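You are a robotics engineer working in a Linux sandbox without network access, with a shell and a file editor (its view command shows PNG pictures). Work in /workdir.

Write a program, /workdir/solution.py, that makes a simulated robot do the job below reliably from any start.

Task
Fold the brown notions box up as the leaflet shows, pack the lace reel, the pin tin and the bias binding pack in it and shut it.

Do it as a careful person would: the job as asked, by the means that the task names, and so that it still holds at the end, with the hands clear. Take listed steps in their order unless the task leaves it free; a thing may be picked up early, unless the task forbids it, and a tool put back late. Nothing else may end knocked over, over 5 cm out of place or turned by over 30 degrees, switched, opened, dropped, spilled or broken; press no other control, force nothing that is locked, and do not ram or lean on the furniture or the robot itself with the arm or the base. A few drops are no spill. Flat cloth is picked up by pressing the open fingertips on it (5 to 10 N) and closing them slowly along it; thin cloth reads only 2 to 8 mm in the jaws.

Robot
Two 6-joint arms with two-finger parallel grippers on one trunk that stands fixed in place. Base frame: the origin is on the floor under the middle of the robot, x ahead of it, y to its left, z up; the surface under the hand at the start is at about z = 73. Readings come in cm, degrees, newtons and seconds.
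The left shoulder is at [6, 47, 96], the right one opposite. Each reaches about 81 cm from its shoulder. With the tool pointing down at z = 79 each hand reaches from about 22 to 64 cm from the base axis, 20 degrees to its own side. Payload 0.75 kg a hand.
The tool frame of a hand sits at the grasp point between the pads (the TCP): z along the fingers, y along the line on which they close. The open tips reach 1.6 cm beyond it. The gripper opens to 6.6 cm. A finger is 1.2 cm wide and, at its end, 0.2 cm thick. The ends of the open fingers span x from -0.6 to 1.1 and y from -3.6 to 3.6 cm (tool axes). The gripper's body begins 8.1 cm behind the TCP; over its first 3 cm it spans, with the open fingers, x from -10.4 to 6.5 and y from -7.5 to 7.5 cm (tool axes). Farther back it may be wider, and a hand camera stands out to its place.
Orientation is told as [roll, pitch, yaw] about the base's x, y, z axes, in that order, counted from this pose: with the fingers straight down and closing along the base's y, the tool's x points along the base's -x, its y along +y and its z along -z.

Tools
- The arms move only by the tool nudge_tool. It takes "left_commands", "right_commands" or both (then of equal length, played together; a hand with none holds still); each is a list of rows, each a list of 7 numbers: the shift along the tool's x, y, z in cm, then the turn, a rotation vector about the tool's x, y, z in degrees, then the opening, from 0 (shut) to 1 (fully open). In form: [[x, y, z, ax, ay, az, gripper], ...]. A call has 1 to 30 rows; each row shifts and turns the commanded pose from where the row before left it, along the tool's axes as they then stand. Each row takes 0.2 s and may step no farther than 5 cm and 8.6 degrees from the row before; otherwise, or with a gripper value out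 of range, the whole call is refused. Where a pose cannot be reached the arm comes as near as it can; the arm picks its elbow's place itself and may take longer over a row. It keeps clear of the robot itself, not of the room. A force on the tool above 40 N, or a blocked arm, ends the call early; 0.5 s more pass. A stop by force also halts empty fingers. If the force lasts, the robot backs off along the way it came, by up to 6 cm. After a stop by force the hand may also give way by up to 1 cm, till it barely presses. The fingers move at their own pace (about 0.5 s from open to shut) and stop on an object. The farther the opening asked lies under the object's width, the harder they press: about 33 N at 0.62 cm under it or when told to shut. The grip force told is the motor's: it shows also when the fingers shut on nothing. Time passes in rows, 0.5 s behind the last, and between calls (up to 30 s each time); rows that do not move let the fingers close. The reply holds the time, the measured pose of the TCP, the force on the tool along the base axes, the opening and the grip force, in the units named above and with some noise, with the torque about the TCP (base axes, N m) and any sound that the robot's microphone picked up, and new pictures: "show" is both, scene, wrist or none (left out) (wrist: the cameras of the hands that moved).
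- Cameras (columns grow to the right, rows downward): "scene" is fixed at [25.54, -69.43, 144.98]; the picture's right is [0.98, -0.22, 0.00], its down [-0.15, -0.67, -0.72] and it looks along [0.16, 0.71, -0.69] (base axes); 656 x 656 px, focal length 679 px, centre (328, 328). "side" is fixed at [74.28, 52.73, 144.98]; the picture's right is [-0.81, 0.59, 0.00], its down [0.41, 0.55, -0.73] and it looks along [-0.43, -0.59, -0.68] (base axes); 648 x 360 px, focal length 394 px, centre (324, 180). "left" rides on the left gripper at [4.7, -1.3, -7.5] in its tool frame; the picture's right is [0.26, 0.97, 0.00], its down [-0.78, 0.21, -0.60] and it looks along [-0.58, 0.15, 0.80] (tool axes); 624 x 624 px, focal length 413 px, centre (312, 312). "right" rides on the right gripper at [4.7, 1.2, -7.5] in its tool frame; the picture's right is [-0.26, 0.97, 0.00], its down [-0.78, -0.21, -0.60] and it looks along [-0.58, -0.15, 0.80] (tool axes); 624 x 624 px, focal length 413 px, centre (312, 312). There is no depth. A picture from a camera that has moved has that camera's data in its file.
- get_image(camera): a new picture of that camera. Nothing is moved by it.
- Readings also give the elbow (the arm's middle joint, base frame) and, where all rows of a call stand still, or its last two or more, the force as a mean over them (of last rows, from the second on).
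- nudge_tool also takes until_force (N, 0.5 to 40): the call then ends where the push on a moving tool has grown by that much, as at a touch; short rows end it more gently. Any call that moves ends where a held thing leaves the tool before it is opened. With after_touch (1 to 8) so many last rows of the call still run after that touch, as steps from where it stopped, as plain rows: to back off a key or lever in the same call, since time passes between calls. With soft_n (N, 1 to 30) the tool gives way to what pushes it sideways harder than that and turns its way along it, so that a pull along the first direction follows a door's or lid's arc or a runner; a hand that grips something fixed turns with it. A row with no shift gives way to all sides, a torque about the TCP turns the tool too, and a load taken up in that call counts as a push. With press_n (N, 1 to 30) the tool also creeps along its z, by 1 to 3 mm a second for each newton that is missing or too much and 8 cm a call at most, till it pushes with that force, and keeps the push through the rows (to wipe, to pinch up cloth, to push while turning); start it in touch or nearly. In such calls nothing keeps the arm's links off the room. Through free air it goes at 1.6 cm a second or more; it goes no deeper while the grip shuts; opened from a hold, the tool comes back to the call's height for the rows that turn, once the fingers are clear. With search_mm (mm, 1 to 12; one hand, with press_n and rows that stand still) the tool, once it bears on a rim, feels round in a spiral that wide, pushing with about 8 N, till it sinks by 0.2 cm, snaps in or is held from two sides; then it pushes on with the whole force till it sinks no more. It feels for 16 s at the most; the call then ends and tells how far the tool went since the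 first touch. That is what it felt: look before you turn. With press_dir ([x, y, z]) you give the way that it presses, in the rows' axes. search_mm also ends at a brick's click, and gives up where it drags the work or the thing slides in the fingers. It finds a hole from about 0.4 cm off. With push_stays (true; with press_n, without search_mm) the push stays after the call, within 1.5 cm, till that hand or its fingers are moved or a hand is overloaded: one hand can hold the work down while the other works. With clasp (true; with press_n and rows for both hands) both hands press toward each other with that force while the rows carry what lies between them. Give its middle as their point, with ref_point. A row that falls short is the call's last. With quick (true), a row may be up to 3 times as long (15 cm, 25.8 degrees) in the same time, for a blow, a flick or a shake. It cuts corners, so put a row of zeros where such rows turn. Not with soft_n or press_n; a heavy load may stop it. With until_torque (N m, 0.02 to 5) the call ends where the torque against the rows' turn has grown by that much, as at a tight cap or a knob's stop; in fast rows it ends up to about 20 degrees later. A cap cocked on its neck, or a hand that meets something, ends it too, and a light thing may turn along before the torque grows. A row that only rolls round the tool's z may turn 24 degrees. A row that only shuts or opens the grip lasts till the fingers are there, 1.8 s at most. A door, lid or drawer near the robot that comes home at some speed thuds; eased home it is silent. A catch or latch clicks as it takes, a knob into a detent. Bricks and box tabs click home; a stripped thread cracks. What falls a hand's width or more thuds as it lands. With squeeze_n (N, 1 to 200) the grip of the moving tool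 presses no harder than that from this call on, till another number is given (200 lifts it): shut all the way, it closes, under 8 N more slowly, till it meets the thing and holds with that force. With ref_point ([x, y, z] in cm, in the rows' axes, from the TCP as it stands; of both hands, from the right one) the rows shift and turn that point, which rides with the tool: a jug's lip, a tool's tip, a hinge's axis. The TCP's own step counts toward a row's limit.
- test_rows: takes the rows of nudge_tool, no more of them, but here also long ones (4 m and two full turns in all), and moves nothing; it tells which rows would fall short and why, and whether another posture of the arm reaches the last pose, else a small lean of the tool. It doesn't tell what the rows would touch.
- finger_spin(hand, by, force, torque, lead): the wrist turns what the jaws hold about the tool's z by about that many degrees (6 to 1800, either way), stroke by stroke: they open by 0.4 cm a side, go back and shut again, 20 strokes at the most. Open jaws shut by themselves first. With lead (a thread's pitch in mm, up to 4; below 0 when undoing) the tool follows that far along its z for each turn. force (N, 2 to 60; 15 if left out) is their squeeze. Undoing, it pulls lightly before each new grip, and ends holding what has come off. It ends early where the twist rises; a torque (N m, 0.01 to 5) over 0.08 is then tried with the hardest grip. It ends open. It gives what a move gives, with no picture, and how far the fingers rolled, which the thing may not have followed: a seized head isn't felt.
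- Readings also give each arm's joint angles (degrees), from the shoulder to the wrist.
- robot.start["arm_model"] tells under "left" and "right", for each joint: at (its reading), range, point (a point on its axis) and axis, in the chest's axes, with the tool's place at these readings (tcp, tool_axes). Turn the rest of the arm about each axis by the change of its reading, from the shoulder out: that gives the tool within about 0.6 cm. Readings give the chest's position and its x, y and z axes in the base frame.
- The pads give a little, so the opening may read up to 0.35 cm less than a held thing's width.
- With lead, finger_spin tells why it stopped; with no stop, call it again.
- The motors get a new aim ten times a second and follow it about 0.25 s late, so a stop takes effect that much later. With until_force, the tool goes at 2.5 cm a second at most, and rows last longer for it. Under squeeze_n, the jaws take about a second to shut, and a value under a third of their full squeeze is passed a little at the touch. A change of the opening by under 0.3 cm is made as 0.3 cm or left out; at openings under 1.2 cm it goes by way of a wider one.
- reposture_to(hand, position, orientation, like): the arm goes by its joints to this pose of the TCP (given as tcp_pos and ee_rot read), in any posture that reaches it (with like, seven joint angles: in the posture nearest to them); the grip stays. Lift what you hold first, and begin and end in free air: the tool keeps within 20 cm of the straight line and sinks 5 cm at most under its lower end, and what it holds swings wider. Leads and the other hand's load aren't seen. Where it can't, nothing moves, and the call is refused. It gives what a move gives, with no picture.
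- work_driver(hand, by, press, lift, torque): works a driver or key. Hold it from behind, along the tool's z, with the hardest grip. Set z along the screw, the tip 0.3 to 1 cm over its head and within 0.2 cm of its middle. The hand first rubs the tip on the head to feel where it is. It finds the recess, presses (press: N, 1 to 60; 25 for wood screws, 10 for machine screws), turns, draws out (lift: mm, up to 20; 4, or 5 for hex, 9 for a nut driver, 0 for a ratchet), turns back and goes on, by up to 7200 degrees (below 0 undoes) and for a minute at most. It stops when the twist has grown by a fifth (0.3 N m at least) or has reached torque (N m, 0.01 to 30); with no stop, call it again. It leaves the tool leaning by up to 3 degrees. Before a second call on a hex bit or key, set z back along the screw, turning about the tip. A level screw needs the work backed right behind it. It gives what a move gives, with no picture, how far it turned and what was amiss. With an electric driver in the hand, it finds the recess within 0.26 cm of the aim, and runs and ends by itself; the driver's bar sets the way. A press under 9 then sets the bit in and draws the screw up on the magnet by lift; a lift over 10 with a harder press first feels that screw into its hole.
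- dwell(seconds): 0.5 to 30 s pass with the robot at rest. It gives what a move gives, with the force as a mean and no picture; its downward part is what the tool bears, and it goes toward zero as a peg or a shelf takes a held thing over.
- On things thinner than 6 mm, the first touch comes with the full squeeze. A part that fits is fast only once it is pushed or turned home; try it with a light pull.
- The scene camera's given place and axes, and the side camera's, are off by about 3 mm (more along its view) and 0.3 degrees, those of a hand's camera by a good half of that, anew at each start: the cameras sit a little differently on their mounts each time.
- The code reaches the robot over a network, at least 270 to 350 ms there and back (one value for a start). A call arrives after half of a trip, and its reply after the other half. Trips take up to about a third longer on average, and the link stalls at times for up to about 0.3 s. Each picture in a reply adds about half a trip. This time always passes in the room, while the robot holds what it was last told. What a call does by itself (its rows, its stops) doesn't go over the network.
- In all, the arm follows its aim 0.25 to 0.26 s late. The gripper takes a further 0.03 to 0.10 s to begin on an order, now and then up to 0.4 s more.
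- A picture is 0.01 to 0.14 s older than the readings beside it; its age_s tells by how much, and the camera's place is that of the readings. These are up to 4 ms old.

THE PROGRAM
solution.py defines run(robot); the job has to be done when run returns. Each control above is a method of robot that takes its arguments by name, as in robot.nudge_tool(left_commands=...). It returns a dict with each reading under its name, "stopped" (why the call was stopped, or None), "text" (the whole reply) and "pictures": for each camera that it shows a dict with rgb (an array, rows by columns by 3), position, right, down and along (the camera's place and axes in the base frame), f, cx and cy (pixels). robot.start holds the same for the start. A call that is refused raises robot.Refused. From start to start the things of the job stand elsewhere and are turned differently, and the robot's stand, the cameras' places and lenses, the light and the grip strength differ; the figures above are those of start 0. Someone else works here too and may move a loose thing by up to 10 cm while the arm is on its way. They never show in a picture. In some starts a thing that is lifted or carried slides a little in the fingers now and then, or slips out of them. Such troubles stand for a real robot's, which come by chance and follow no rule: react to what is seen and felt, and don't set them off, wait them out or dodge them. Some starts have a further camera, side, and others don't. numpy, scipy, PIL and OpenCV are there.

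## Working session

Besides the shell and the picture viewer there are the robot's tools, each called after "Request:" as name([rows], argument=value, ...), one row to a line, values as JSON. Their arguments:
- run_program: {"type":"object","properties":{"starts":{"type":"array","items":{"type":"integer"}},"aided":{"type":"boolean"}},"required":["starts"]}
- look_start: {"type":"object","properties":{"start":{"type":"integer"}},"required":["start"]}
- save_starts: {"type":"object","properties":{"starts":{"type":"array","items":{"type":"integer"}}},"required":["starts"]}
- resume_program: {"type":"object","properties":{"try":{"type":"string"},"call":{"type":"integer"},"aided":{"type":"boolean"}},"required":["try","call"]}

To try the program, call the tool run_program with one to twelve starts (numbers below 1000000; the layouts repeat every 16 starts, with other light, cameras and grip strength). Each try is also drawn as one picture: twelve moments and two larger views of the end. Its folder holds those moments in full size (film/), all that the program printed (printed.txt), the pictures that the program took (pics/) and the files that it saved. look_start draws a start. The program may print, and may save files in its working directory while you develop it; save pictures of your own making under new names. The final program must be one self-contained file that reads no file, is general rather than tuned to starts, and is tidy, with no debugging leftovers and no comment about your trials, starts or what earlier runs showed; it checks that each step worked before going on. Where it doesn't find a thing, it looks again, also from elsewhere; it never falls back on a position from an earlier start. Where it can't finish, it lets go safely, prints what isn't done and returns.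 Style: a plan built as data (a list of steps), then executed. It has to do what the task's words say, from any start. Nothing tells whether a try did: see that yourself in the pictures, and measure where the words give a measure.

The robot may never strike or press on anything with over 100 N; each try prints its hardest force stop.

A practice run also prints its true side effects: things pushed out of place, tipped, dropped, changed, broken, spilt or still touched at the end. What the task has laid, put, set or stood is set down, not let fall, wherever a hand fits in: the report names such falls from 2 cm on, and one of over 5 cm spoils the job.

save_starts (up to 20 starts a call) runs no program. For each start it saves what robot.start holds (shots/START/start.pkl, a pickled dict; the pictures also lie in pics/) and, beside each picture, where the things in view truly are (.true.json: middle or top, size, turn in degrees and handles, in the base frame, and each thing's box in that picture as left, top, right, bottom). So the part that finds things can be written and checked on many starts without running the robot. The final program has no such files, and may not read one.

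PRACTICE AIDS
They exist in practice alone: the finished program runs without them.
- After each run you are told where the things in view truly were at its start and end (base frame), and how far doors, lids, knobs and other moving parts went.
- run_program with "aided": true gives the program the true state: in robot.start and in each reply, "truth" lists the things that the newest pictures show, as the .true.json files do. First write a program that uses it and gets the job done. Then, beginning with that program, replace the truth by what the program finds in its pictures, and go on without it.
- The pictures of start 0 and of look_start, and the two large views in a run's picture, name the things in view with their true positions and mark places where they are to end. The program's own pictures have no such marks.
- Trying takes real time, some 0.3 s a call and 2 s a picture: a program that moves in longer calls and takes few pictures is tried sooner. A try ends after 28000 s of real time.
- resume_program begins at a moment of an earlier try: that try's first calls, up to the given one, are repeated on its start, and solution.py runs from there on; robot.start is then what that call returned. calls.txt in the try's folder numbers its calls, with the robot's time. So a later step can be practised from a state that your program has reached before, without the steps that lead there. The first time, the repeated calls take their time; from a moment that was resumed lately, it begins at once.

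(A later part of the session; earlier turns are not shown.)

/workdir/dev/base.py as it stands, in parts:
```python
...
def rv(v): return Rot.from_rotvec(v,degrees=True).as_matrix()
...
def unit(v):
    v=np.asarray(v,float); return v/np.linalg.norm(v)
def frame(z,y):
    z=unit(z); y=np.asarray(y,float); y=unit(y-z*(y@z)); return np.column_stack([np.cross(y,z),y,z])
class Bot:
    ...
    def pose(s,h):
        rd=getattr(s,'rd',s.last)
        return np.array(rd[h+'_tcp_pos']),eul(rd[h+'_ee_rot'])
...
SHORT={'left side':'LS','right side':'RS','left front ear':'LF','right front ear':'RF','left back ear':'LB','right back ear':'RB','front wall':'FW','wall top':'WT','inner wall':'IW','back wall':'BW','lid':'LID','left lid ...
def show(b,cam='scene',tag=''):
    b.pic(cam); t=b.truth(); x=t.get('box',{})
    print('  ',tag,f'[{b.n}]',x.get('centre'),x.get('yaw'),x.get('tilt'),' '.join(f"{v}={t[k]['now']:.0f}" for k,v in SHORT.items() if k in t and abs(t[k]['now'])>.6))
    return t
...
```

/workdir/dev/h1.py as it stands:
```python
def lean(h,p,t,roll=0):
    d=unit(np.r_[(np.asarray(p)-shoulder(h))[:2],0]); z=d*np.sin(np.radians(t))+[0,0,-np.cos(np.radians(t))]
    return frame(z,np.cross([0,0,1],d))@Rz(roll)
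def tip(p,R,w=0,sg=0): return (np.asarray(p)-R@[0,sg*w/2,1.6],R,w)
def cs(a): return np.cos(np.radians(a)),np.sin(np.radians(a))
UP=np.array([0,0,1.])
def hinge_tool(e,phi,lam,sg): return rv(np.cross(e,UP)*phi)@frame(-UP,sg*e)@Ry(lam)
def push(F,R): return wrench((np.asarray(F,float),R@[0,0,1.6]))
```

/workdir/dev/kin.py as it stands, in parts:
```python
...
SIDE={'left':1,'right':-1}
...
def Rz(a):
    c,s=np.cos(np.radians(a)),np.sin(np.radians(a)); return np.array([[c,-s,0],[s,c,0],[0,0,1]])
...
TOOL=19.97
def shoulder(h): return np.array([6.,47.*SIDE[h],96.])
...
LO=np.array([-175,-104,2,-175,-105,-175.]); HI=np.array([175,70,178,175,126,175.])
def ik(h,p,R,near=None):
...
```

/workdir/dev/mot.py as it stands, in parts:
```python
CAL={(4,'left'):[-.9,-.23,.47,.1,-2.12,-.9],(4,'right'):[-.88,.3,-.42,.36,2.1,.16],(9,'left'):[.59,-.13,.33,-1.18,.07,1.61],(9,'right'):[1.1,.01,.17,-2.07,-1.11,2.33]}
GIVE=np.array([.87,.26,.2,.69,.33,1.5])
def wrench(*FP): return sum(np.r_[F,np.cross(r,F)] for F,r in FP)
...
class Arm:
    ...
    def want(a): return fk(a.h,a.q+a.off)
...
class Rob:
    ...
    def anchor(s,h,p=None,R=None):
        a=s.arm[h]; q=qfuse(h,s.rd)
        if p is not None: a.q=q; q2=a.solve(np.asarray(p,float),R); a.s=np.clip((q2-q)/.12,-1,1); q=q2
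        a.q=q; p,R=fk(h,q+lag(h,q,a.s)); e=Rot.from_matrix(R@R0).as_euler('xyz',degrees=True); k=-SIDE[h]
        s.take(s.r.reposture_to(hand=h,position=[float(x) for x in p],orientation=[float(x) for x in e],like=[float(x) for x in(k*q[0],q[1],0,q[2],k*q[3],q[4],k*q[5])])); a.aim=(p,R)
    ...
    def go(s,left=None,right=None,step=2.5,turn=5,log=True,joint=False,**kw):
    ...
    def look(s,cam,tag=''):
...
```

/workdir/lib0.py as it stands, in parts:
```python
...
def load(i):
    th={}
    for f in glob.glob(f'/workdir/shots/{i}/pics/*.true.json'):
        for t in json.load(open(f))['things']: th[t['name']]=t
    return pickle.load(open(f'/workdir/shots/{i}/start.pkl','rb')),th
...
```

View /workdir/tmp/s.png

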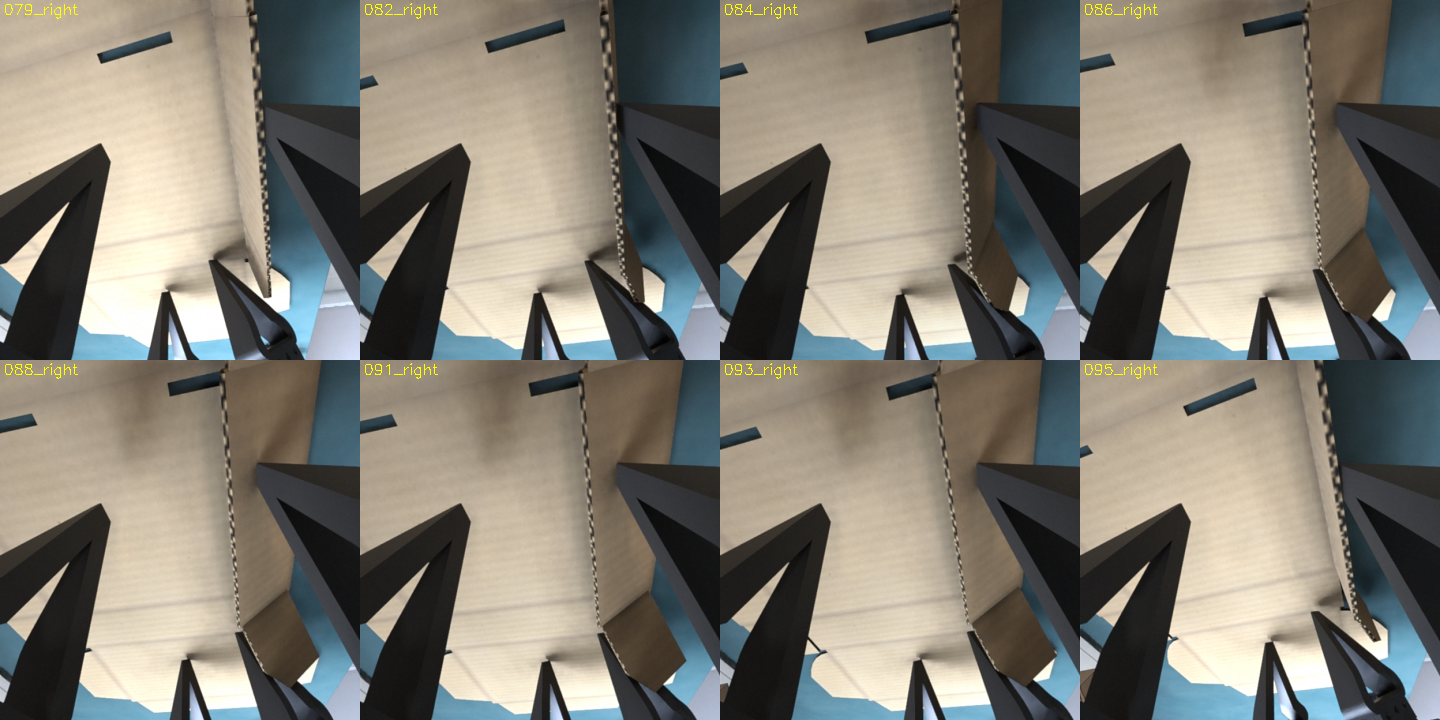

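```bash
cd /workdir
sed -i 's/GIVE=np.array(\[.87,.26,.2,.69,.33,1.5\])/GIVE=np.array([.87,.26,.2,.69,.33,8])/' dev/mot.py
cat > dev/box.py <<'E'
TABLE=73.
# name: parent, hinge point (u,v), outward direction, length
PANELS={'LS':('F',(-8.65,0),(-1,0),4.8),'RS':('F',(8.65,0),(1,0),4.8),
 'LF':('LS',(-8.65,-6.57),(0,-1),6.),'RF':('RS',(8.65,-6.57),(0,-1),6.),'LB':('LS',(-8.65,6.57),(0,1),5.4),'RB':('RS',(8.65,6.57),(0,1),5.4),
 'FW':('F',(0,-6.9),(0,-1),4.8),'WT':('FW',(0,-11.7),(0,-1),.71),'IW':('WT',(0,-12.41),(0,-1),4.7),
 'BW':('F',(0,6.9),(0,1),4.8),'LID':('BW',(0,11.7),(0,1),12.8),'LW':('LID',(-8.2,19.3),(-1,0),4.),'RW':('LID',(8.2,19.3),(1,0),4.),'FL':('LID',(0,24.5),(0,1),3.9)}
class Box:
    def __init__(s,pose,ang=None): s.pose=np.array(pose,float); s.ang={k:0. for k in PANELS}|(ang or {})
    def but(s,**ang): return Box(s.pose,s.ang|ang)
    def T(s,k):
        if k=='F': return Rz(s.pose[2]),np.array([*s.pose[:2],TABLE+.15])
        par,o,e,_=PANELS[k]; R,p=s.T(par); o=np.array([*o,0.]); Q=rv(np.cross([*e,0],UP)*s.ang[k]); return R@Q,p+R@(o-Q@o)
    def pt(s,k,u,v,z=0): R,p=s.T(k); return p+R@[u,v,z]
    def hinge(s,k):
        par,o,e,_=PANELS[k]; R,p=s.T(par); return p+R@[*o,0],R@[*e,0],R[:,2]
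E
cat > dev/ops.py <<'E'
HOME={h:np.array([30,33*SIDE[h],97.]) for h in SIDE}
def ok(h,ways,far=59.2):
    for w in ways:
        if np.linalg.norm(w[0]-TOOL*w[1][:,2]-shoulder(h))>far: return False
        q=ik(h,w[0],w[1])
        if q is None or (q<LO+3).any() or (q>HI-3).any(): return False
    return True
def corner(R,down): d=R[:,0]@down; return .6*np.clip(d/.05,-1,1)
def at(p,R,w=0,f=0,F=None,g=None,down=-UP):
    r=R@[corner(R,down),f*w/2,1.6]
    return (p-r,R,w if g is None else g,np.zeros(6) if F is None else wrench((np.asarray(F,float),r)))
class Ex(Rob):
    def __init__(s,robot,st,pose,ang=None):
        Rob.__init__(s,robot,st,np.array(pose,float)); s.b=Box(pose,ang)
        for h in SIDE: s.anchor(h)
    def see(s,cam='scene',tag=''):
        t=s.look(cam,tag); s.b.pose=np.array(s.box,float)
        for k,v in SHORT.items():
            if k in t: s.b.ang[v]=t[k]['now']
    def peek(s,cam,tag=''): show(s,cam,tag)
    def travel(s,h,w,z=85):
        a=s.arm[h]; p,R=a.want(); q=np.array(w[0]); q[2]=max(q[2],z)
        if p[2]<z-.5: s.go(**{h:[(np.r_[p[:2],z],R)]},step=3,log=0)
        s.go(**{h:[(q,w[1],w[2])]},joint=True,step=4,turn=7,log=0,squeeze_n=200)
        if q[2]>w[0][2]+.01: s.go(**{h:[w[:3]]},log=0)
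    def home(s,h): s.travel(h,(HOME[h],lean(h,HOME[h],0),6.6))
    def hold(s,h,p,F=16,lam=None):
        for l in range(20,55,5) if lam is None else [lam]:
            R=lean(h,p,l)
            if ok(h,[at(p,R),at(p+11*UP,R)],58): break
        s.travel(h,at(p+3*UP,R)); s.go(**{h:[at(p+UP,R),at(p,R),at(p,R,F=F*UP)]},step=1)
    def unhold(s,h):
        p,R=s.arm[h].want(); s.go(**{h:[(p,R),(p+3*UP,R)]},log=0)
    def pick_lean(s,h,k,t,phis,rs=(0,6)):
        O,e,n=s.b.hinge(k); ax=np.cross(e,n); O=O+t*ax
        sg=1 if (frame(-UP,e)[:,0]@(shoulder(h)-O))>0 else -1
        for lam in range(0,45,5):
            for l in(-lam,lam):
                W=[(O+r*(rv(ax*max(phi,0))@n)+(3*e if phi<=0 else 0),hinge_tool(e,phi,l,sg)) for phi in phis for r in rs]
                if ok(h,W,58.7): print('  lean',k,h,l,sg); return l,sg
        raise RuntimeError('no lean '+k)
    def pinch(s,h,k,t,lam,sg,a=None,top=35,L=None):
        O,e,n=s.b.hinge(k); O=O+t*np.cross(e,n)+.15*n; L=L or PANELS[k][3]; a=a or min(6.25-L,1.9); gap=6.6-a-L
        def P(phi,w,Fi=0,Fo=0,g=None,z=0,a=a):
            R=hinge_tool(e,phi,lam,sg); xc=corner(R,-UP if phi<0 else hinge_tool(e,phi,0,sg)[:,2]); ri=R@[xc,-sg*w/2,1.6]; ro=R@[xc,sg*w/2,1.6]
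            return (O-a*e+UP*(z+.2*max(0,cs(phi)[1]))-ri,R,w if g is None else g,wrench((Fi*UP,ri),(Fo*UP,ro)))
        w=a+L; f=-np.degrees(.3/w); G=lambda *W,**kw:s.go(**{h:list(W)},**kw)
        s.travel(h,P(f-.4,6.6,z=2.5))
        G(P(f-.4,6.6,z=1),P(f-.4,6.6),P(f-.4,6.6,8,2),step=1,log=0)
        G(*[P(f-.4,w-.1,8,2)]*3,P(f,w-.1,16,1),log=0)
        wd=lambda th:np.hypot(a+L*cs(th)[0],L*cs(th)[1])-.3
        G(*[P(f,w-.3,16,1,0)]*3,P(2,w-.3,18,-2,0),P(20,wd(26),18,-2,0),P(top,wd(top*1.25),18,-2,0),squeeze_n=10,turn=3)
        w=s.rd[h+'_width']
        G(*[P(top,w+.5,10)]*2,P(top,w+.5,z=.2),P(top,6.6,z=1.5,a=1),P(0,6.6,z=2.5,a=1),log=0)
    def grab(s,h,k,t,lam,sg,th0,deep=3,L=None,O=None):
        H,e,n=s.b.hinge(k); e=unit(e*[1,1,0]); n=UP; O=(H if O is None else O)+t*np.cross(e,n); L=L or PANELS[k][3]; R=hinge_tool(e,0,lam,sg)
        E=lambda th:(L*cs(th)[0]+.15*cs(th)[1],L*cs(th)[1]-.15*cs(th)[0])
        d=min(deep,E(th0)[1]-.3)
        def P(th,w=None,g=None):
            x,z=E(th); ww=d/np.tan(np.radians(th))+.3/cs(th)[1]; ww=min(ww,x+.2)
            return at(O+e*(x-ww/2)+n*(z-d),R,g=w if w is not None else ww-.3 if ww>1.6 else 0)
        G=lambda *W,**kw:s.go(**{h:list(W)},**kw); p=P(th0,6.6)
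        s.travel(h,(p[0]+(d+1)*UP,*p[1:]),z=min(85,p[0][2]+d+1) if np.linalg.norm(s.arm[h].want()[0]-p[0])<8 else 85)
        G(p,log=0); G(*[P(th) for th in np.linspace(th0,90,9)],P(90),P(90),squeeze_n=30)
        return O,e,L-d
    def roll(s,h,O,e,r,lam,sg,phi,g=0,**kw):
        def P(f): R=hinge_tool(e,f,lam,sg); z=hinge_tool(e,f,0,sg)[:,2]; return at(O-r*z,R,g=g,down=z)
        s.go(**{h:[P(f) for f in phi]},**kw)
    def letgo(s,h,up=4):
        p,R=s.arm[h].want(); s.go(**{h:[(p,R,2),(p,R,3),(p,R,4.5),(p,R,6),(p,R,6.6),(p+up*UP,R,6.6)]},log=0)
    def wall(s,h,k,t,top=50):
        lam,sg=s.pick_lean(h,k,t,(-3,20,35,top))
        s.pinch(h,k,t,lam,sg); s.see(h,'pinched')
        s.grab(h,k,t,lam,sg,s.b.ang[k]); s.peek(h,'grab1'); s.letgo(h,2); s.see(h,'free')
        O,e,r=s.grab(h,k,t,lam,sg,s.b.ang[k],2.4); s.peek(h,'grab2')
        s.roll(h,O,e,r,lam,sg,np.linspace(0,top,6),squeeze_n=200); s.peek(h,'over')
        s.roll(h,O,e,r,lam,sg,np.linspace(top,0,6),log=0); s.letgo(h); s.see(h,'done')
    def drag(s,h,goal):
        for i in range(3):
            d=np.r_[goal[:2]-s.b.pose[:2],0]; a=goal[2]-s.b.pose[2]
            if np.linalg.norm(d)<.7 and abs(a)<2.5: break
            p=s.b.pt('F',0,0,.15); R=lean(h,p,15); Q=Rz(a)@R; F=12*UP
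            s.travel(h,at(p+2*UP,R,6.6),z=78); u=-.5*12*unit(d)
            s.go(**{h:[at(p+UP,R,6.6),at(p,R,6.6),at(p,R,6.6,F=F),at(p,R,6.6,F=F+u),at(p+d,Q,6.6,F=F+u),at(p+d,Q,6.6,F=F),at(p+d,Q,6.6),at(p+d+3*UP,Q,6.6)]},step=1,log=0); s.see(h,'drag')
E
cat > dev/e13.py <<'E'
def run(robot):
    b=Ex(robot,9,[44.59,-11.59,2.57]); b.home('left')
    b.drag('right',np.array([41.5,-11,0]))
    b.wall('right','RS',3); b.wall('right','LS',-3)
    b.home('right'); b.see()
E
cat > mk.sh <<'E'
#!/bin/bash
cd /workdir; cat dev/base.py dev/kin.py dev/mot.py dev/h1.py dev/box.py dev/ops.py "$@" | grep -v '#X$' > solution.py; python3 -c "import ast;ast.parse(open('solution.py').read())"
E
./mk.sh dev/e13.py; python3 -c "
exec(open('solution.py').read()); b=Box([41.5,-11,0])
for k in ('RS','LS'): O,e,n=b.hinge(k); print(O,e,n,np.cross(e,n))
print(b.but(LS=90,LF=90).pt('LF',-13,-12))"
```

```text
[ 50.15 -11.    73.15] [1. 0. 0.] [0. 0. 1.] [ 0. -1.  0.]
[ 32.85 -11.    73.15] [-1.  0.  0.] [0. 0. 1.] [ 0.  1. -0.]
[ 38.28 -17.57  77.5 ]
```

Request:
run_program(starts=[9], aided=true)

```text
start 9: the program crashed; ended at 90 s after 48 calls; force stops 0; side effects: notions box left side is still touched; picture: runs/020_start9/film.png
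truly, at the start (base frame, cm): brown notions box middle [44.6, -11.6, 73.1], turned 3.0 degrees; lace reel middle [44.2, 34.4, 73.9], turned -4.0 degrees; brown notions box inside top [44.6, -11.4, 73.3], turned 3.0 degrees; pin tin middle [34.6, -34.6, 73.9], turned 95.0 degrees; bias binding pack middle [32.8, 25.2, 73.8], turned -43.0 degrees; brown notions box left front ear middle [34.0, -21.6, 73.1], turned to -0.0 degrees (shut 90.0, open 0.0); brown notions box left side middle [33.5, -12.1, 73.1], turned to 0.0 degrees (shut 90.0, open 0.0); brown notions box front wall middle [45.0, -20.9, 73.1], turned to -0.0 degrees (shut 90.0, open 0.0); brown notions box wall top middle [45.1, -23.6, 73.1], turned to -0.0 degrees (shut 90.0, open 0.0); brown notions box inner wall middle [45.3, -26.3, 73.1], turned to 0.0 degrees (shut 90.0, open 0.0); brown notions box lid flap middle [43.4, 14.9, 73.1], turned to 0.0 degrees (shut 90.0, open 0.0); brown notions box left back ear middle [33.1, -2.8, 73.1], turned to 0.0 degrees (shut 90.0, open 0.0); brown notions box back wall middle [44.2, -2.3, 73.1], turned to -0.0 degrees (shut 90.0, open 0.0); brown notions box left lid wing middle [33.8, 6.4, 73.1], turned to 0.0 degrees (shut 90.0, open 0.0); brown notions box lid middle [43.8, 6.5, 73.1], turned to -0.0 degrees (shut 90.0, open 0.0); brown notions box right front ear middle [56.1, -20.6, 73.1], turned to -0.0 degrees (shut 90.0, open 0.0)
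truly, at the end (base frame, cm): brown notions box middle [43.3, -9.4, 73.5], turned 5.0 degrees; lace reel middle [44.2, 34.4, 73.9], turned -4.0 degrees; brown notions box inside top [43.3, -9.2, 73.6], turned 5.0 degrees; pin tin middle [34.6, -34.6, 73.9], turned 95.0 degrees; bias binding pack middle [32.8, 25.2, 73.8], turned -43.0 degrees; brown notions box left side middle [34.6, -10.2, 76.2], turned to 87.1 degrees (shut 90.0, open 0.0); brown notions box left front ear middle [35.5, -19.6, 76.2], turned to 0.3 degrees (shut 90.0, open 0.0); brown notions box front wall middle [44.1, -18.7, 73.5], turned to 0.1 degrees (shut 90.0, open 0.0); brown notions box left back ear middle [33.9, -0.9, 76.2], turned to 1.0 degrees (shut 90.0, open 0.0); brown notions box wall top middle [44.3, -21.4, 73.5], turned to 0.0 degrees (shut 90.0, open 0.0); brown notions box inner wall middle [44.6, -24.1, 73.5], turned to 0.0 degrees (shut 90.0, open 0.0); brown notions box back wall middle [42.5, -0.1, 73.5], turned to 0.7 degrees (shut 90.0, open 0.0); brown notions box right side middle [52.7, -8.6, 75.4], turned to 71.6 degrees (shut 90.0, open 0.0); brown notions box right front ear middle [53.6, -18.0, 75.4], turned to -1.1 degrees (shut 90.0, open 0.0); brown notions box left lid wing middle [31.8, 8.1, 74.0], turned to 0.4 degrees (shut 90.0, open 0.0); brown notions box right back ear middle [52.0, 0.7, 75.4], turned to -1.2 degrees (shut 90.0, open 0.0)
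truly, parts that move: brown notions box left front ear turns from 90 (shut) to 0 (open) degrees: -0 at the start, -0 to 0.4 on the way, 0.3 at the end; brown notions box left side turns from 90 (shut) to 0 (open) degrees: 0 at the start, 0 to 87.6 on the way, 87.1 at the end; brown notions box front wall turns from 90 (shut) to 0 (open) degrees: -0 at the start, -0 to 0.2 on the way, 0.1 at the end; brown notions box wall top turns from 90 (shut) to 0 (open) degrees: -0 at the start, -0 to -0 on the way, 0 at the end; brown notions box inner wall turns from 90 (shut) to 0 (open) degrees: 0 at the start, 0 to 0 on the way, 0 at the end; brown notions box lid flap turns from 90 (shut) to 0 (open) degrees: 0 at the start, 0 to 0 on the way, 0 at the end; brown notions box left back ear turns from 90 (shut) to 0 (open) degrees: 0 at the start, 0 to 1.2 on the way, 1 at the end; brown notions box back wall turns from 90 (shut) to 0 (open) degrees: -0 at the start, -0.3 to 0.7 on the way, 0.7 at the end
3 t=28 r e=[-0.55 -0.34 -0.76] er=[-0.3  0.9 -0.2] F=[0. 3. 7.] w=3.17 g=0.0
   pinched [15] [40.9, -11.0, 73.2] -1.0 0 RS=13
#18 t=37 r e=[ 0.01 -0.11 -0.14] er=[-0.1  0.  -0.2] F=[13.  9. -3.] w=0.21 g=29.8
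   grab1 [19] [40.7, -10.9, 73.2] -1.0 1 RS=88
   free [21] [38.9, -10.5, 73.2] -5.0 0 RS=46
#24 t=47 r e=[-0.03 -0.2  -0.03] er=[-0.1 -0.1 -0.3] F=[14.  8. -6.] w=0.18 g=30.1
   grab2 [25] [38.8, -10.4, 73.7] -5.0 3 RS=87
#26 t=51 r e=[-0.09 -0.02 -0.01] er=[ 0.4  0.2 -0.4] F=[-0.  2.  4.] w=0.18 g=30.2
   over [27] [38.0, -10.0, 73.5] -5.0 2 RS=136 RF=-2 RB=-2
   done [30] [38.8, -10.5, 73.2] -4.0 0 RS=72 RF=-1 RB=-1
  lean LS right 0 1
#36 t=70 r e=[-0.28 -0.23 -0.11] er=[-0.7  0.7  0.1] F=[-8. -8. 24.] w=5.25 g=6.5
   pinched [38] [39.3, -10.3, 73.2] -4.0 0 LS=19 RS=72 RF=-1 LB=1 RB=-1
#41 t=79 r e=[-0.04  0.02  0.03] er=[-0.1 -0.4  0.5] F=[-5. -6.  1.] w=0.18 g=29.6
   grab1 [42] [39.2, -10.3, 73.3] -3.0 1 LS=88 RS=72 RF=-1 LB=1 RB=-1
   free [44] [43.5, -9.7, 73.2] 4.0 0 LS=46 RS=72 RF=-1 LB=1
#47 t=89 r e=[-0.07 -0.01  0.01] er=[-0.2  0.   0.6] F=[-6. -7.  3.] w=0.18 g=28.4
   grab2 [48] [43.3, -9.4, 73.5] 5.0 2 LS=87 RS=72 RF=-1 LB=1 RB=-1 BW=1
Traceback (most recent call last):
  File "solution.py", line 280, in run
    b.wall('right','RS',3); b.wall('right','LS',-3)
                            ~~~~~~^^^^^^^^^^^^^^^^^
  File "solution.py", line 268, in wall
    s.roll(h,O,e,r,lam,sg,np.linspace(0,top,6),squeeze_n=200); s.peek(h,'over')
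    ~~~~~~^^^^^^^^^^^^^^^^^^^^^^^^^^^^^^^^^^^^^^^^^^^^^^^^^^^
  File "solution.py", line 260, in roll
    s.go(**{h:[P(f) for f in phi]},**kw)
    ~~~~^^^^^^^^^^^^^^^^^^^^^^^^^^^^^^^^
  File "solution.py", line 146, in go
    a=s.arm[h]; rows[h].append(a.row(q1+(q2-q1)*k/n if joint else a.solve(p+(p2-p)*k/n,R@rv(d*k/n)),g,w1+(w2-w1)*k/n))
                                                                  ~~~~~~~^^^^^^^^^^^^^^^^^^^^^^^^^^
  File "solution.py", line 115, in solve
    if q is None or (q<LO+1).any() or (q>HI-1).any() or q[2]<20: raise RuntimeError(f'unreachable {a.h} {p} {q}')
                                                                 ^^^^^^^^^^^^^^^^^^^^^^^^^^^^^^^^^^^^^^^^^^^^^^^^
RuntimeError: unreachable right [ 38.14 -13.08  75.72] [ 36.43  74.63  34.13  26.7  113.92 -56.26]
```

```bash
cd /workdir; head -8 runs/020_start9/printed.txt | cut -c1-250; python3 -c "
import pickle
s=pickle.load(open('shots/9/start.pkl','rb')); print([j['range'] for j in s['arm_model']['right']['joints']] if 'joints' in s['arm_model']['right'] else s['arm_model']['right'])"
```

```text
   drag [7] [41.9, -11.1, 73.2] 1.0 0 
  lean RS right -5 -1
#13 t=28 r e=[-0.55 -0.34 -0.76] er=[-0.3  0.9 -0.2] F=[0. 3. 7.] w=3.17 g=0.0
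   pinched [15] [40.9, -11.0, 73.2] -1.0 0 RS=13
#18 t=37 r e=[ 0.01 -0.11 -0.14] er=[-0.1  0.  -0.2] F=[13.  9. -3.] w=0.21 g=29.8
   grab1 [19] [40.7, -10.9, 73.2] -1.0 1 RS=88
   free [21] [38.9, -10.5, 73.2] -5.0 0 RS=46
#24 t=47 r e=[-0.03 -0.2  -0.03] er=[-0.1 -0.1 -0.3] F=[14.  8. -6.] w=0.18 g=30.1
{'at': [42.04, 13.13, 0.0, 85.93, 0.01, 81.8, 41.79], 'range': [[-175.0, 175.0], [-104.0, 70.0], [0.0, 0.0], [2.0, 178.0], [-175.0, 175.0], [-105.0, 126.0], [-175.0, 175.0]], 'point': [[6.0, -47.0, -4.81], [6.0, -47.0, 0.0], [6.0, -47.0, 0.0], [15.37, -38.56, 27.86], [30.04, -25.33, 24.72], [37.37, -18.72, 23.14], [37.26, -18.82, 12.67]], 'axis': [[0.0, 0.0, 1.0], [-0.6696, 0.7427, 0.0], [0.0, 0.0, 0.0], [-0.6696, 0.7427, 0.0], [0.7335, 0.6613, -0.1573], [-0.6696, 0.7427, 0.0001], [-0.0111, -0.0098, -0.9999]], 'slides': [False, False, False, False, False, False, False], 'tcp': [37.16, -18.91, 3.17], 'tool_axes': [[-0.9999, -0.0034, 0.0103], [-0.0035, 0.9999, -0.0098], [-0.0103, -0.0098, -0.9999]]}
```

View /workdir/runs/020_start9/film.png

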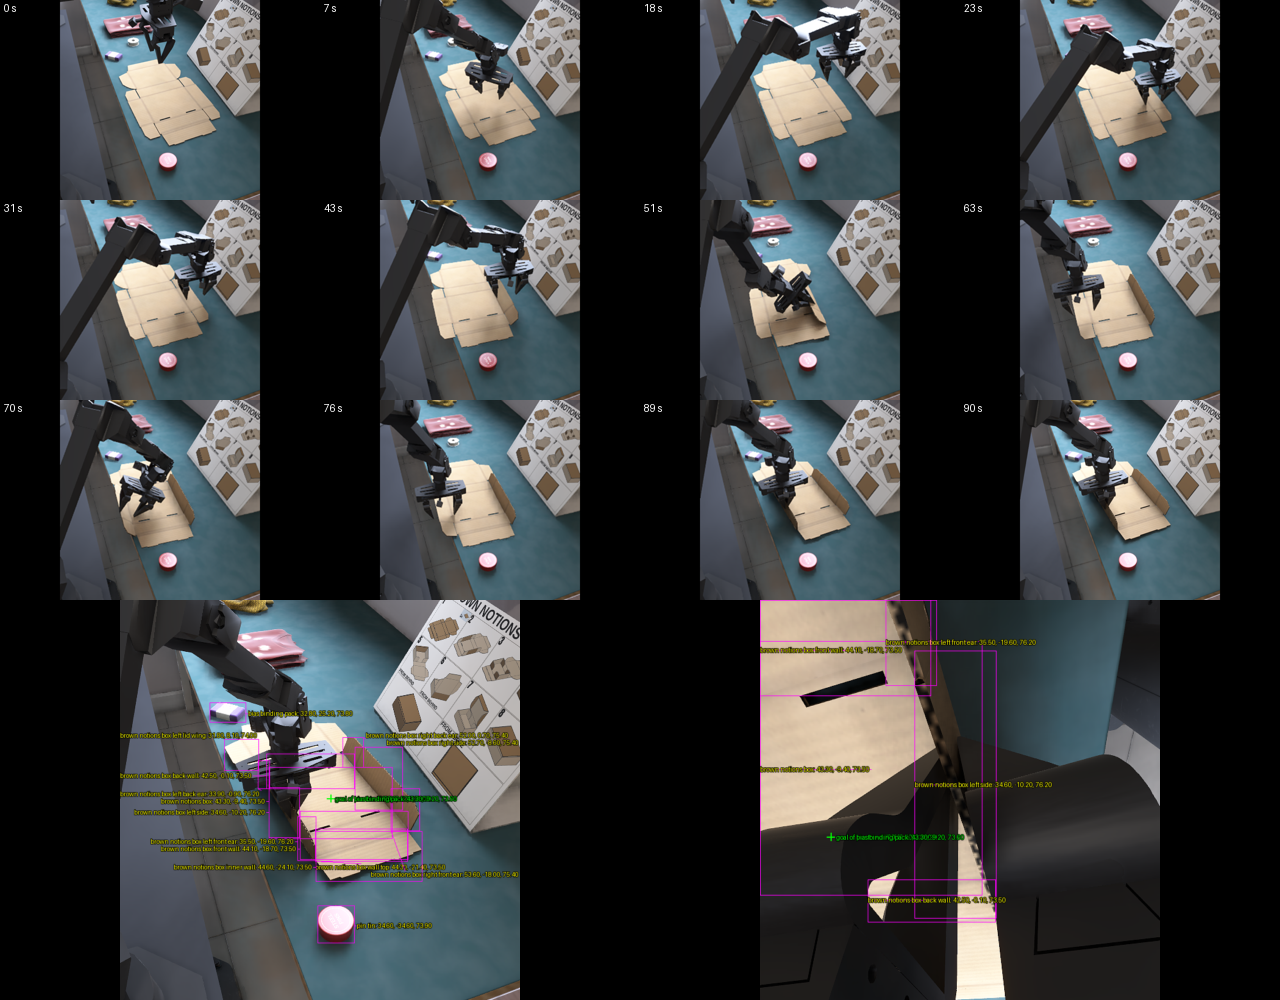

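```bash
cd /workdir; python3 - <<'E'
s=open('dev/ops.py').read()
s=s.replace("""        G(*[P(f,w-.3,16,1,0)]*3,P(2,w-.3,18,-2,0),P(20,wd(26),18,-2,0),P(top,wd(top*1.25),18,-2,0),squeeze_n=10,turn=3)""",
"""        G(*[P(f,w-.3,16,1,w-.65)]*3,P(2,w-.3,18,-2,w-.65),P(20,wd(26),18,-2,w-.65),P(top,wd(top*1.25),18,-2,w-1.),squeeze_n=9,turn=3)""")
s=s.replace("if ok(h,W,58.7)","if ok(h,W,58)")
s+='''    def ear(s,h,k):
        O,e,n=s.b.hinge(k); side=PANELS[k][0]; H=s.b.hinge(side); up=s.b.T(side)[0]@[*PANELS[side][2],0]; O=O+2.9*up; nh=unit(n*[1,1,0])
        sg=1 if (frame(-UP,nh)[:,0]@(shoulder(h)-O))>0 else -1
        for lam in range(0,-50,-5):
            R=hinge_tool(nh,0,lam,sg)
            P=lambda a,c,w=4.4,z=0,g=None:at(O+a*e+c*n+z*UP,R,w,sg,g=g)
            W=[P(3.8,-2.2,z=3.5),P(3.8,-2.2),P(3.8,0),P(3.4,1.8),P(2.2,2.8),P(.8,3.2),P(-1.2,3.2),P(-2.6,2.6,3.4),P(-3.2,1.8,1.9),P(-3.2,1.1,.5,g=0)]
            if ok(h,W,58.5): break
        print('  ear',k,lam); G=lambda *W,**kw:s.go(**{h:list(W)},**kw)
        s.travel(h,W[0]); G(*W[1:7],step=1.2); s.peek(h,'swept')
        G(*W[7:],W[-1],W[-1],W[-1],step=.7,squeeze_n=15); s.peek(h,'squeezed')
        G(W[8],W[7],W[6],W[5],P(2.4,2.8),P(2.4,2.8,z=4),step=1,log=0); s.see(h,'done')
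    def front(s,h):
        lam,sg=s.pick_lean(h,'IW',0,(-3,20,42))
        s.pinch(h,'IW',0,lam,sg,a=.4,top=42); s.see(h,'pinched')
        rel=s.b.ang['IW']+s.b.ang['WT']; O=s.b.pt('WT',0,-12.1)
        s.grab(h,'IW',0,lam,sg,rel,L=5,O=O); s.peek(h,'grab1'); s.letgo(h,2); s.see(h,'free')
        rel=s.b.ang['IW']+s.b.ang['WT']
        O,e,r=s.grab(h,'IW',0,lam,sg,rel,2.,L=5,O=O); s.peek(h,'grab2')
        def P(f,rel):
            b=s.b.but(FW=f,WT=rel/2,IW=rel/2); z=hinge_tool(e,f+rel-90,0,sg)[:,2]
            return at(b.pt('IW',0,-12.1-r),hinge_tool(e,f+rel-90,lam2,sg),g=0,down=z)
        for lam2 in(0,-5,5,-10,10,-15,15,-20,20,-25,25,-30,30):
            if ok(h,[P(100,40)],58.5): break
        print('  lam2',lam2); G=lambda *W,**kw:s.go(**{h:list(W)},**kw)
        G(P(0,90),P(15,75),P(30,62),P(45,52),P(60,45),step=1); s.peek(h,'carry')
        G(P(75,42),P(88,40),P(100,40),step=1); s.peek(h,'carry')
        G(P(85,42),P(70,42),P(55,42),step=1,log=0); s.letgo(h); s.see(h,'done')
    def tuck(s,h):
        O,e,n=s.b.hinge('FW'); sg=1 if (frame(-UP,-e)[:,0]@(shoulder(h)-O))>0 else -1; R=hinge_tool(-e,0,0,sg)
        def P(f,rel,w=6.6,r=3.2,out=.15,z=0,g=None): return at(s.b.but(FW=f,WT=rel/2,IW=rel/2).pt('IW',0,-12.41-r,-out)+z*UP,R,w,sg,g=g)
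        f=s.b.ang['FW']; rel=s.b.ang['IW']+s.b.ang['WT']; G=lambda *W,**kw:s.go(**{h:list(W)},**kw)
        s.travel(h,P(f,rel,out=2,z=3),z=86); G(P(f,rel,out=2),P(f,rel),P(75,55),step=1); s.peek(h,'t1')
        G(P(90,70),P(90,90),step=1); s.peek(h,'t2')
        G(P(90,110),P(90,130,5.5),step=.7); s.peek(h,'t3')
        G(P(90,145,3.6),P(90,160,2.2),step=.7,squeeze_n=200); s.peek(h,'t4')
        G(*[P(90,180,1,g=0)]*6,step=.7); s.peek(h,'t5')
        s.letgo(h,6); s.see(h,'done')
'''
open('dev/ops.py','w').write(s)
E
cat > dev/e13.py <<'E'
def run(robot):
    b=Ex(robot,9,[44.59,-11.59,2.57]); b.home('left')
    b.drag('right',np.array([41.5,-11,0])); b.home('right')
    b.hold('left',b.b.pt('LID',0,20,.15))
    b.wall('right','RS',3,52); b.wall('right','LS',-3,52)
    b.ear('right','RF'); b.ear('right','LF')
    b.home('right'); b.unhold('left'); b.home('left'); b.see()
E
./mk.sh dev/e13.py
```

```text
(no output)
```

Request:
run_program(starts=[9], aided=true)

```text
start 9: the program ran to its end; ended at 155 s after 81 calls; force stops 0; side effects: none; picture: runs/021_start9/film.png
truly, at the start (base frame, cm): brown notions box middle [44.6, -11.6, 73.1], turned 3.0 degrees; lace reel middle [44.2, 34.4, 73.9], turned -4.0 degrees; brown notions box inside top [44.6, -11.4, 73.3], turned 3.0 degrees; pin tin middle [34.6, -34.6, 73.9], turned 95.0 degrees; bias binding pack middle [32.8, 25.2, 73.8], turned -43.0 degrees; brown notions box left front ear middle [34.0, -21.6, 73.1], turned to -0.0 degrees (shut 90.0, open 0.0); brown notions box left side middle [33.5, -12.1, 73.1], turned to 0.0 degrees (shut 90.0, open 0.0); brown notions box front wall middle [45.0, -20.9, 73.1], turned to -0.0 degrees (shut 90.0, open 0.0); brown notions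 box wall top middle [45.1, -23.6, 73.1], turned to -0.0 degrees (shut 90.0, open 0.0); brown notions box inner wall middle [45.3, -26.3, 73.1], turned to 0.0 degrees (shut 90.0, open 0.0); brown notions box lid flap middle [43.4, 14.9, 73.1], turned to 0.0 degrees (shut 90.0, open 0.0); brown notions box left back ear middle [33.1, -2.8, 73.1], turned to 0.0 degrees (shut 90.0, open 0.0); brown notions box back wall middle [44.2, -2.3, 73.1], turned to -0.0 degrees (shut 90.0, open 0.0); brown notions box left lid wing middle [33.8, 6.4, 73.1], turned to 0.0 degrees (shut 90.0, open 0.0); brown notions box lid middle [43.8, 6.5, 73.1], turned to -0.0 degrees (shut 90.0, open 0.0); brown notions box right front ear middle [56.1, -20.6, 73.1], turned to -0.0 degrees (shut 90.0, open 0.0)
truly, at the end (base frame, cm): brown notions box middle [41.5, -11.2, 73.2], turned 0.0 degrees; lace reel middle [44.2, 34.4, 73.9], turned -4.0 degrees; brown notions box inside top [41.5, -11.0, 73.3], turned 0.0 degrees; pin tin middle [34.6, -34.6, 73.9], turned 95.0 degrees; bias binding pack middle [32.8, 25.2, 73.8], turned -43.0 degrees; brown notions box left front ear middle [32.3, -20.7, 75.5], turned to 1.2 degrees (shut 90.0, open 0.0); brown notions box inner wall middle [41.5, -26.0, 73.2], turned to 1.2 degrees (shut 90.0, open 0.0); brown notions box wall top middle [41.5, -23.3, 73.2], turned to 0.6 degrees (shut 90.0, open 0.0); brown notions box front wall middle [41.5, -20.5, 73.2], turned to -0.1 degrees (shut 90.0, open 0.0); brown notions box left side middle [32.2, -11.2, 75.5], turned to 74.7 degrees (shut 90.0, open 0.0); brown notions box right front ear middle [48.2, -17.7, 76.4], turned to 91.0 degrees (shut 90.0, open 0.0); brown notions box lid flap middle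 [41.5, 15.3, 73.2], turned to 0.1 degrees (shut 90.0, open 0.0); folded red blouse middle [46.8, 51.5, 75.7], turned -89.0 degrees; folded red blouse middle [47.5, 50.7, 73.9], turned -91.0 degrees; brown notions box left lid wing middle [31.5, 7.2, 73.2], turned to 0.1 degrees (shut 90.0, open 0.0); brown notions box lid middle [41.5, 6.9, 73.1], turned to 0.1 degrees (shut 90.0, open 0.0)
truly, parts that move: brown notions box left front ear turns from 90 (shut) to 0 (open) degrees: -0 at the start, -5 to 1.2 on the way, 1.2 at the end; brown notions box left side turns from 90 (shut) to 0 (open) degrees: 0 at the start, 0 to 139 on the way, 74.7 at the end; brown notions box front wall turns from 90 (shut) to 0 (open) degrees: -0 at the start, -1.8 to 0.1 on the way, -0.1 at the end; brown notions box wall top turns from 90 (shut) to 0 (open) degrees: -0 at the start, -0 to 0.7 on the way, 0.6 at the end; brown notions box inner wall turns from 90 (shut) to 0 (open) degrees: 0 at the start, 0 to 1.3 on the way, 1.2 at the end; brown notions box lid flap turns from 90 (shut) to 0 (open) degrees: 0 at the start, 0 to 0.1 on the way, 0.1 at the end; brown notions box left back ear turns from 90 (shut) to 0 (open) degrees: 0 at the start, -5.3 to 0.8 on the way, -1.3 at the end; brown notions box back wall turns from 90 (shut) to 0 (open) degrees: -0 at the start, -3.4 to 2.4 on the way, -0.1 at the end
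   drag [7] [41.9, -11.0, 73.2] 1.0 0 
#12 t=23 l e=[-0.14 -0.11  0.08] er=[-0.1 -0.1 -0.3] F=[-4.  5. 26.] w=0.0 g=23.2
  lean RS right -10 -1
#17 t=36 r e=[ 0.18 -0.23 -0.2 ] er=[ 0.   0.4 -0.4] F=[8. 6. 6.] w=5.12 g=0.0
   pinched [19] [41.8, -11.0, 73.2] 1.0 0 RS=15
#22 t=45 r e=[ 0.09  0.09 -0.02] er=[ 0.2 -0.2 -0.5] F=[15. 10. -5.] w=0.18 g=30.8
   grab1 [23] [41.7, -11.0, 73.2] 1.0 0 RS=89
   free [25] [41.7, -11.0, 73.2] 1.0 0 RS=46
#28 t=55 r e=[ 0.06 -0.03 -0.08] er=[ 0.  -0.2 -0.4] F=[17.  9. -6.] w=0.18 g=29.8
   grab2 [29] [41.7, -11.1, 73.3] 1.0 1 RS=90 LID=1
#30 t=60 r e=[ 0.24 -0.25 -0.05] er=[ 0.5  0.5 -0.6] F=[4. 3. 3.] w=0.21 g=30.2
   over [31] [41.5, -11.2, 73.2] 0.0 0 RS=138 RF=-4 RB=-4
   done [34] [41.5, -11.2, 73.2] 0.0 0 RS=74 RF=-1 LB=1 RB=-1
  lean LS right -5 1
#40 t=81 r e=[-0.1   0.13 -0.12] er=[-0.3  0.1 -0. ] F=[-6. -3. 21.] w=5.41 g=4.0
   pinched [42] [41.5, -11.2, 73.2] 0.0 0 LS=18 LB=1 RB=-1
#45 t=91 r e=[-0.02  0.06  0.1 ] er=[-0.1 -0.1  0.1] F=[-6. -5.  2.] w=0.21 g=30.1
   grab1 [46] [41.5, -11.2, 73.4] 0.0 1 LS=88 LB=1 RB=-1 LID=1
   free [48] [41.5, -11.2, 73.2] 0.0 0 LS=46 LB=1 RB=-1
#51 t=101 r e=[-0.24  0.18 -0.  ] er=[-0.2  0.2 -0. ] F=[-7. -5.  2.] w=0.18 g=29.8
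   grab2 [52] [41.2, -11.3, 73.4] -1.0 2 LS=89 LB=1 RB=-1 LID=1
#53 t=106 r e=[-0.4   0.22  0.02] er=[-0.5  0.   0.3] F=[-15.  -9.   6.] w=0.21 g=30.3
   over [54] [41.3, -11.3, 73.2] -1.0 0 LS=139 LF=-5 LB=-5
   done [57] [41.3, -11.3, 73.2] -1.0 0 LS=75 LF=-1 LB=-1 RB=-1 BW=-1 LID=1
  ear RF 0
#61 t=122 r e=[ 0.35 -0.61 -0.04] er=[-0.3 -0.2 -0.5] F=[-10.  -8.   3.] w=4.37 g=0.0
   swept [62] [41.3, -11.2, 73.6] -1.0 3 RS=86 RF=114 RB=-1 FW=-2 BW=2 LID=1
#63 t=125 r e=[ 0.14 -0.51 -0.05] er=[-0.3 -0.2  0. ] F=[-10.  -9.   6.] w=0.6 g=23.7
   squeezed [64] [41.3, -11.3, 73.1] 0.0 0 RS=87 RF=172 LB=-1 RB=-1
   done [66] [41.3, -11.3, 73.2] 0.0 0 RS=70 RF=91 LB=-1
  ear LF 0
#70 t=138 r e=[-0.09 -0.24  0.02] er=[-0.5  0.1 -0.1] F=[-6. -8.  3.] w=4.34 g=0.1
   swept [71] [41.4, -11.2, 73.2] 0.0 0 LS=123 LF=1 LB=-1 WT=1 IW=1
#72 t=141 r e=[ 0.01 -0.11  0.  ] er=[-0.3  0.  -0.1] F=[-6. -5.  4.] w=0.0 g=23.5
   squeezed [73] [41.4, -11.2, 73.1] 0.0 0 LS=99 LF=1 LB=-1 RB=-1 WT=1
   done [75] [41.5, -11.2, 73.2] 0.0 0 LS=75 LF=1 LB=-1 IW=1
    [81] [41.5, -11.2, 73.2] 0.0 0 LS=75 LF=1 RF=91 IW=1
```

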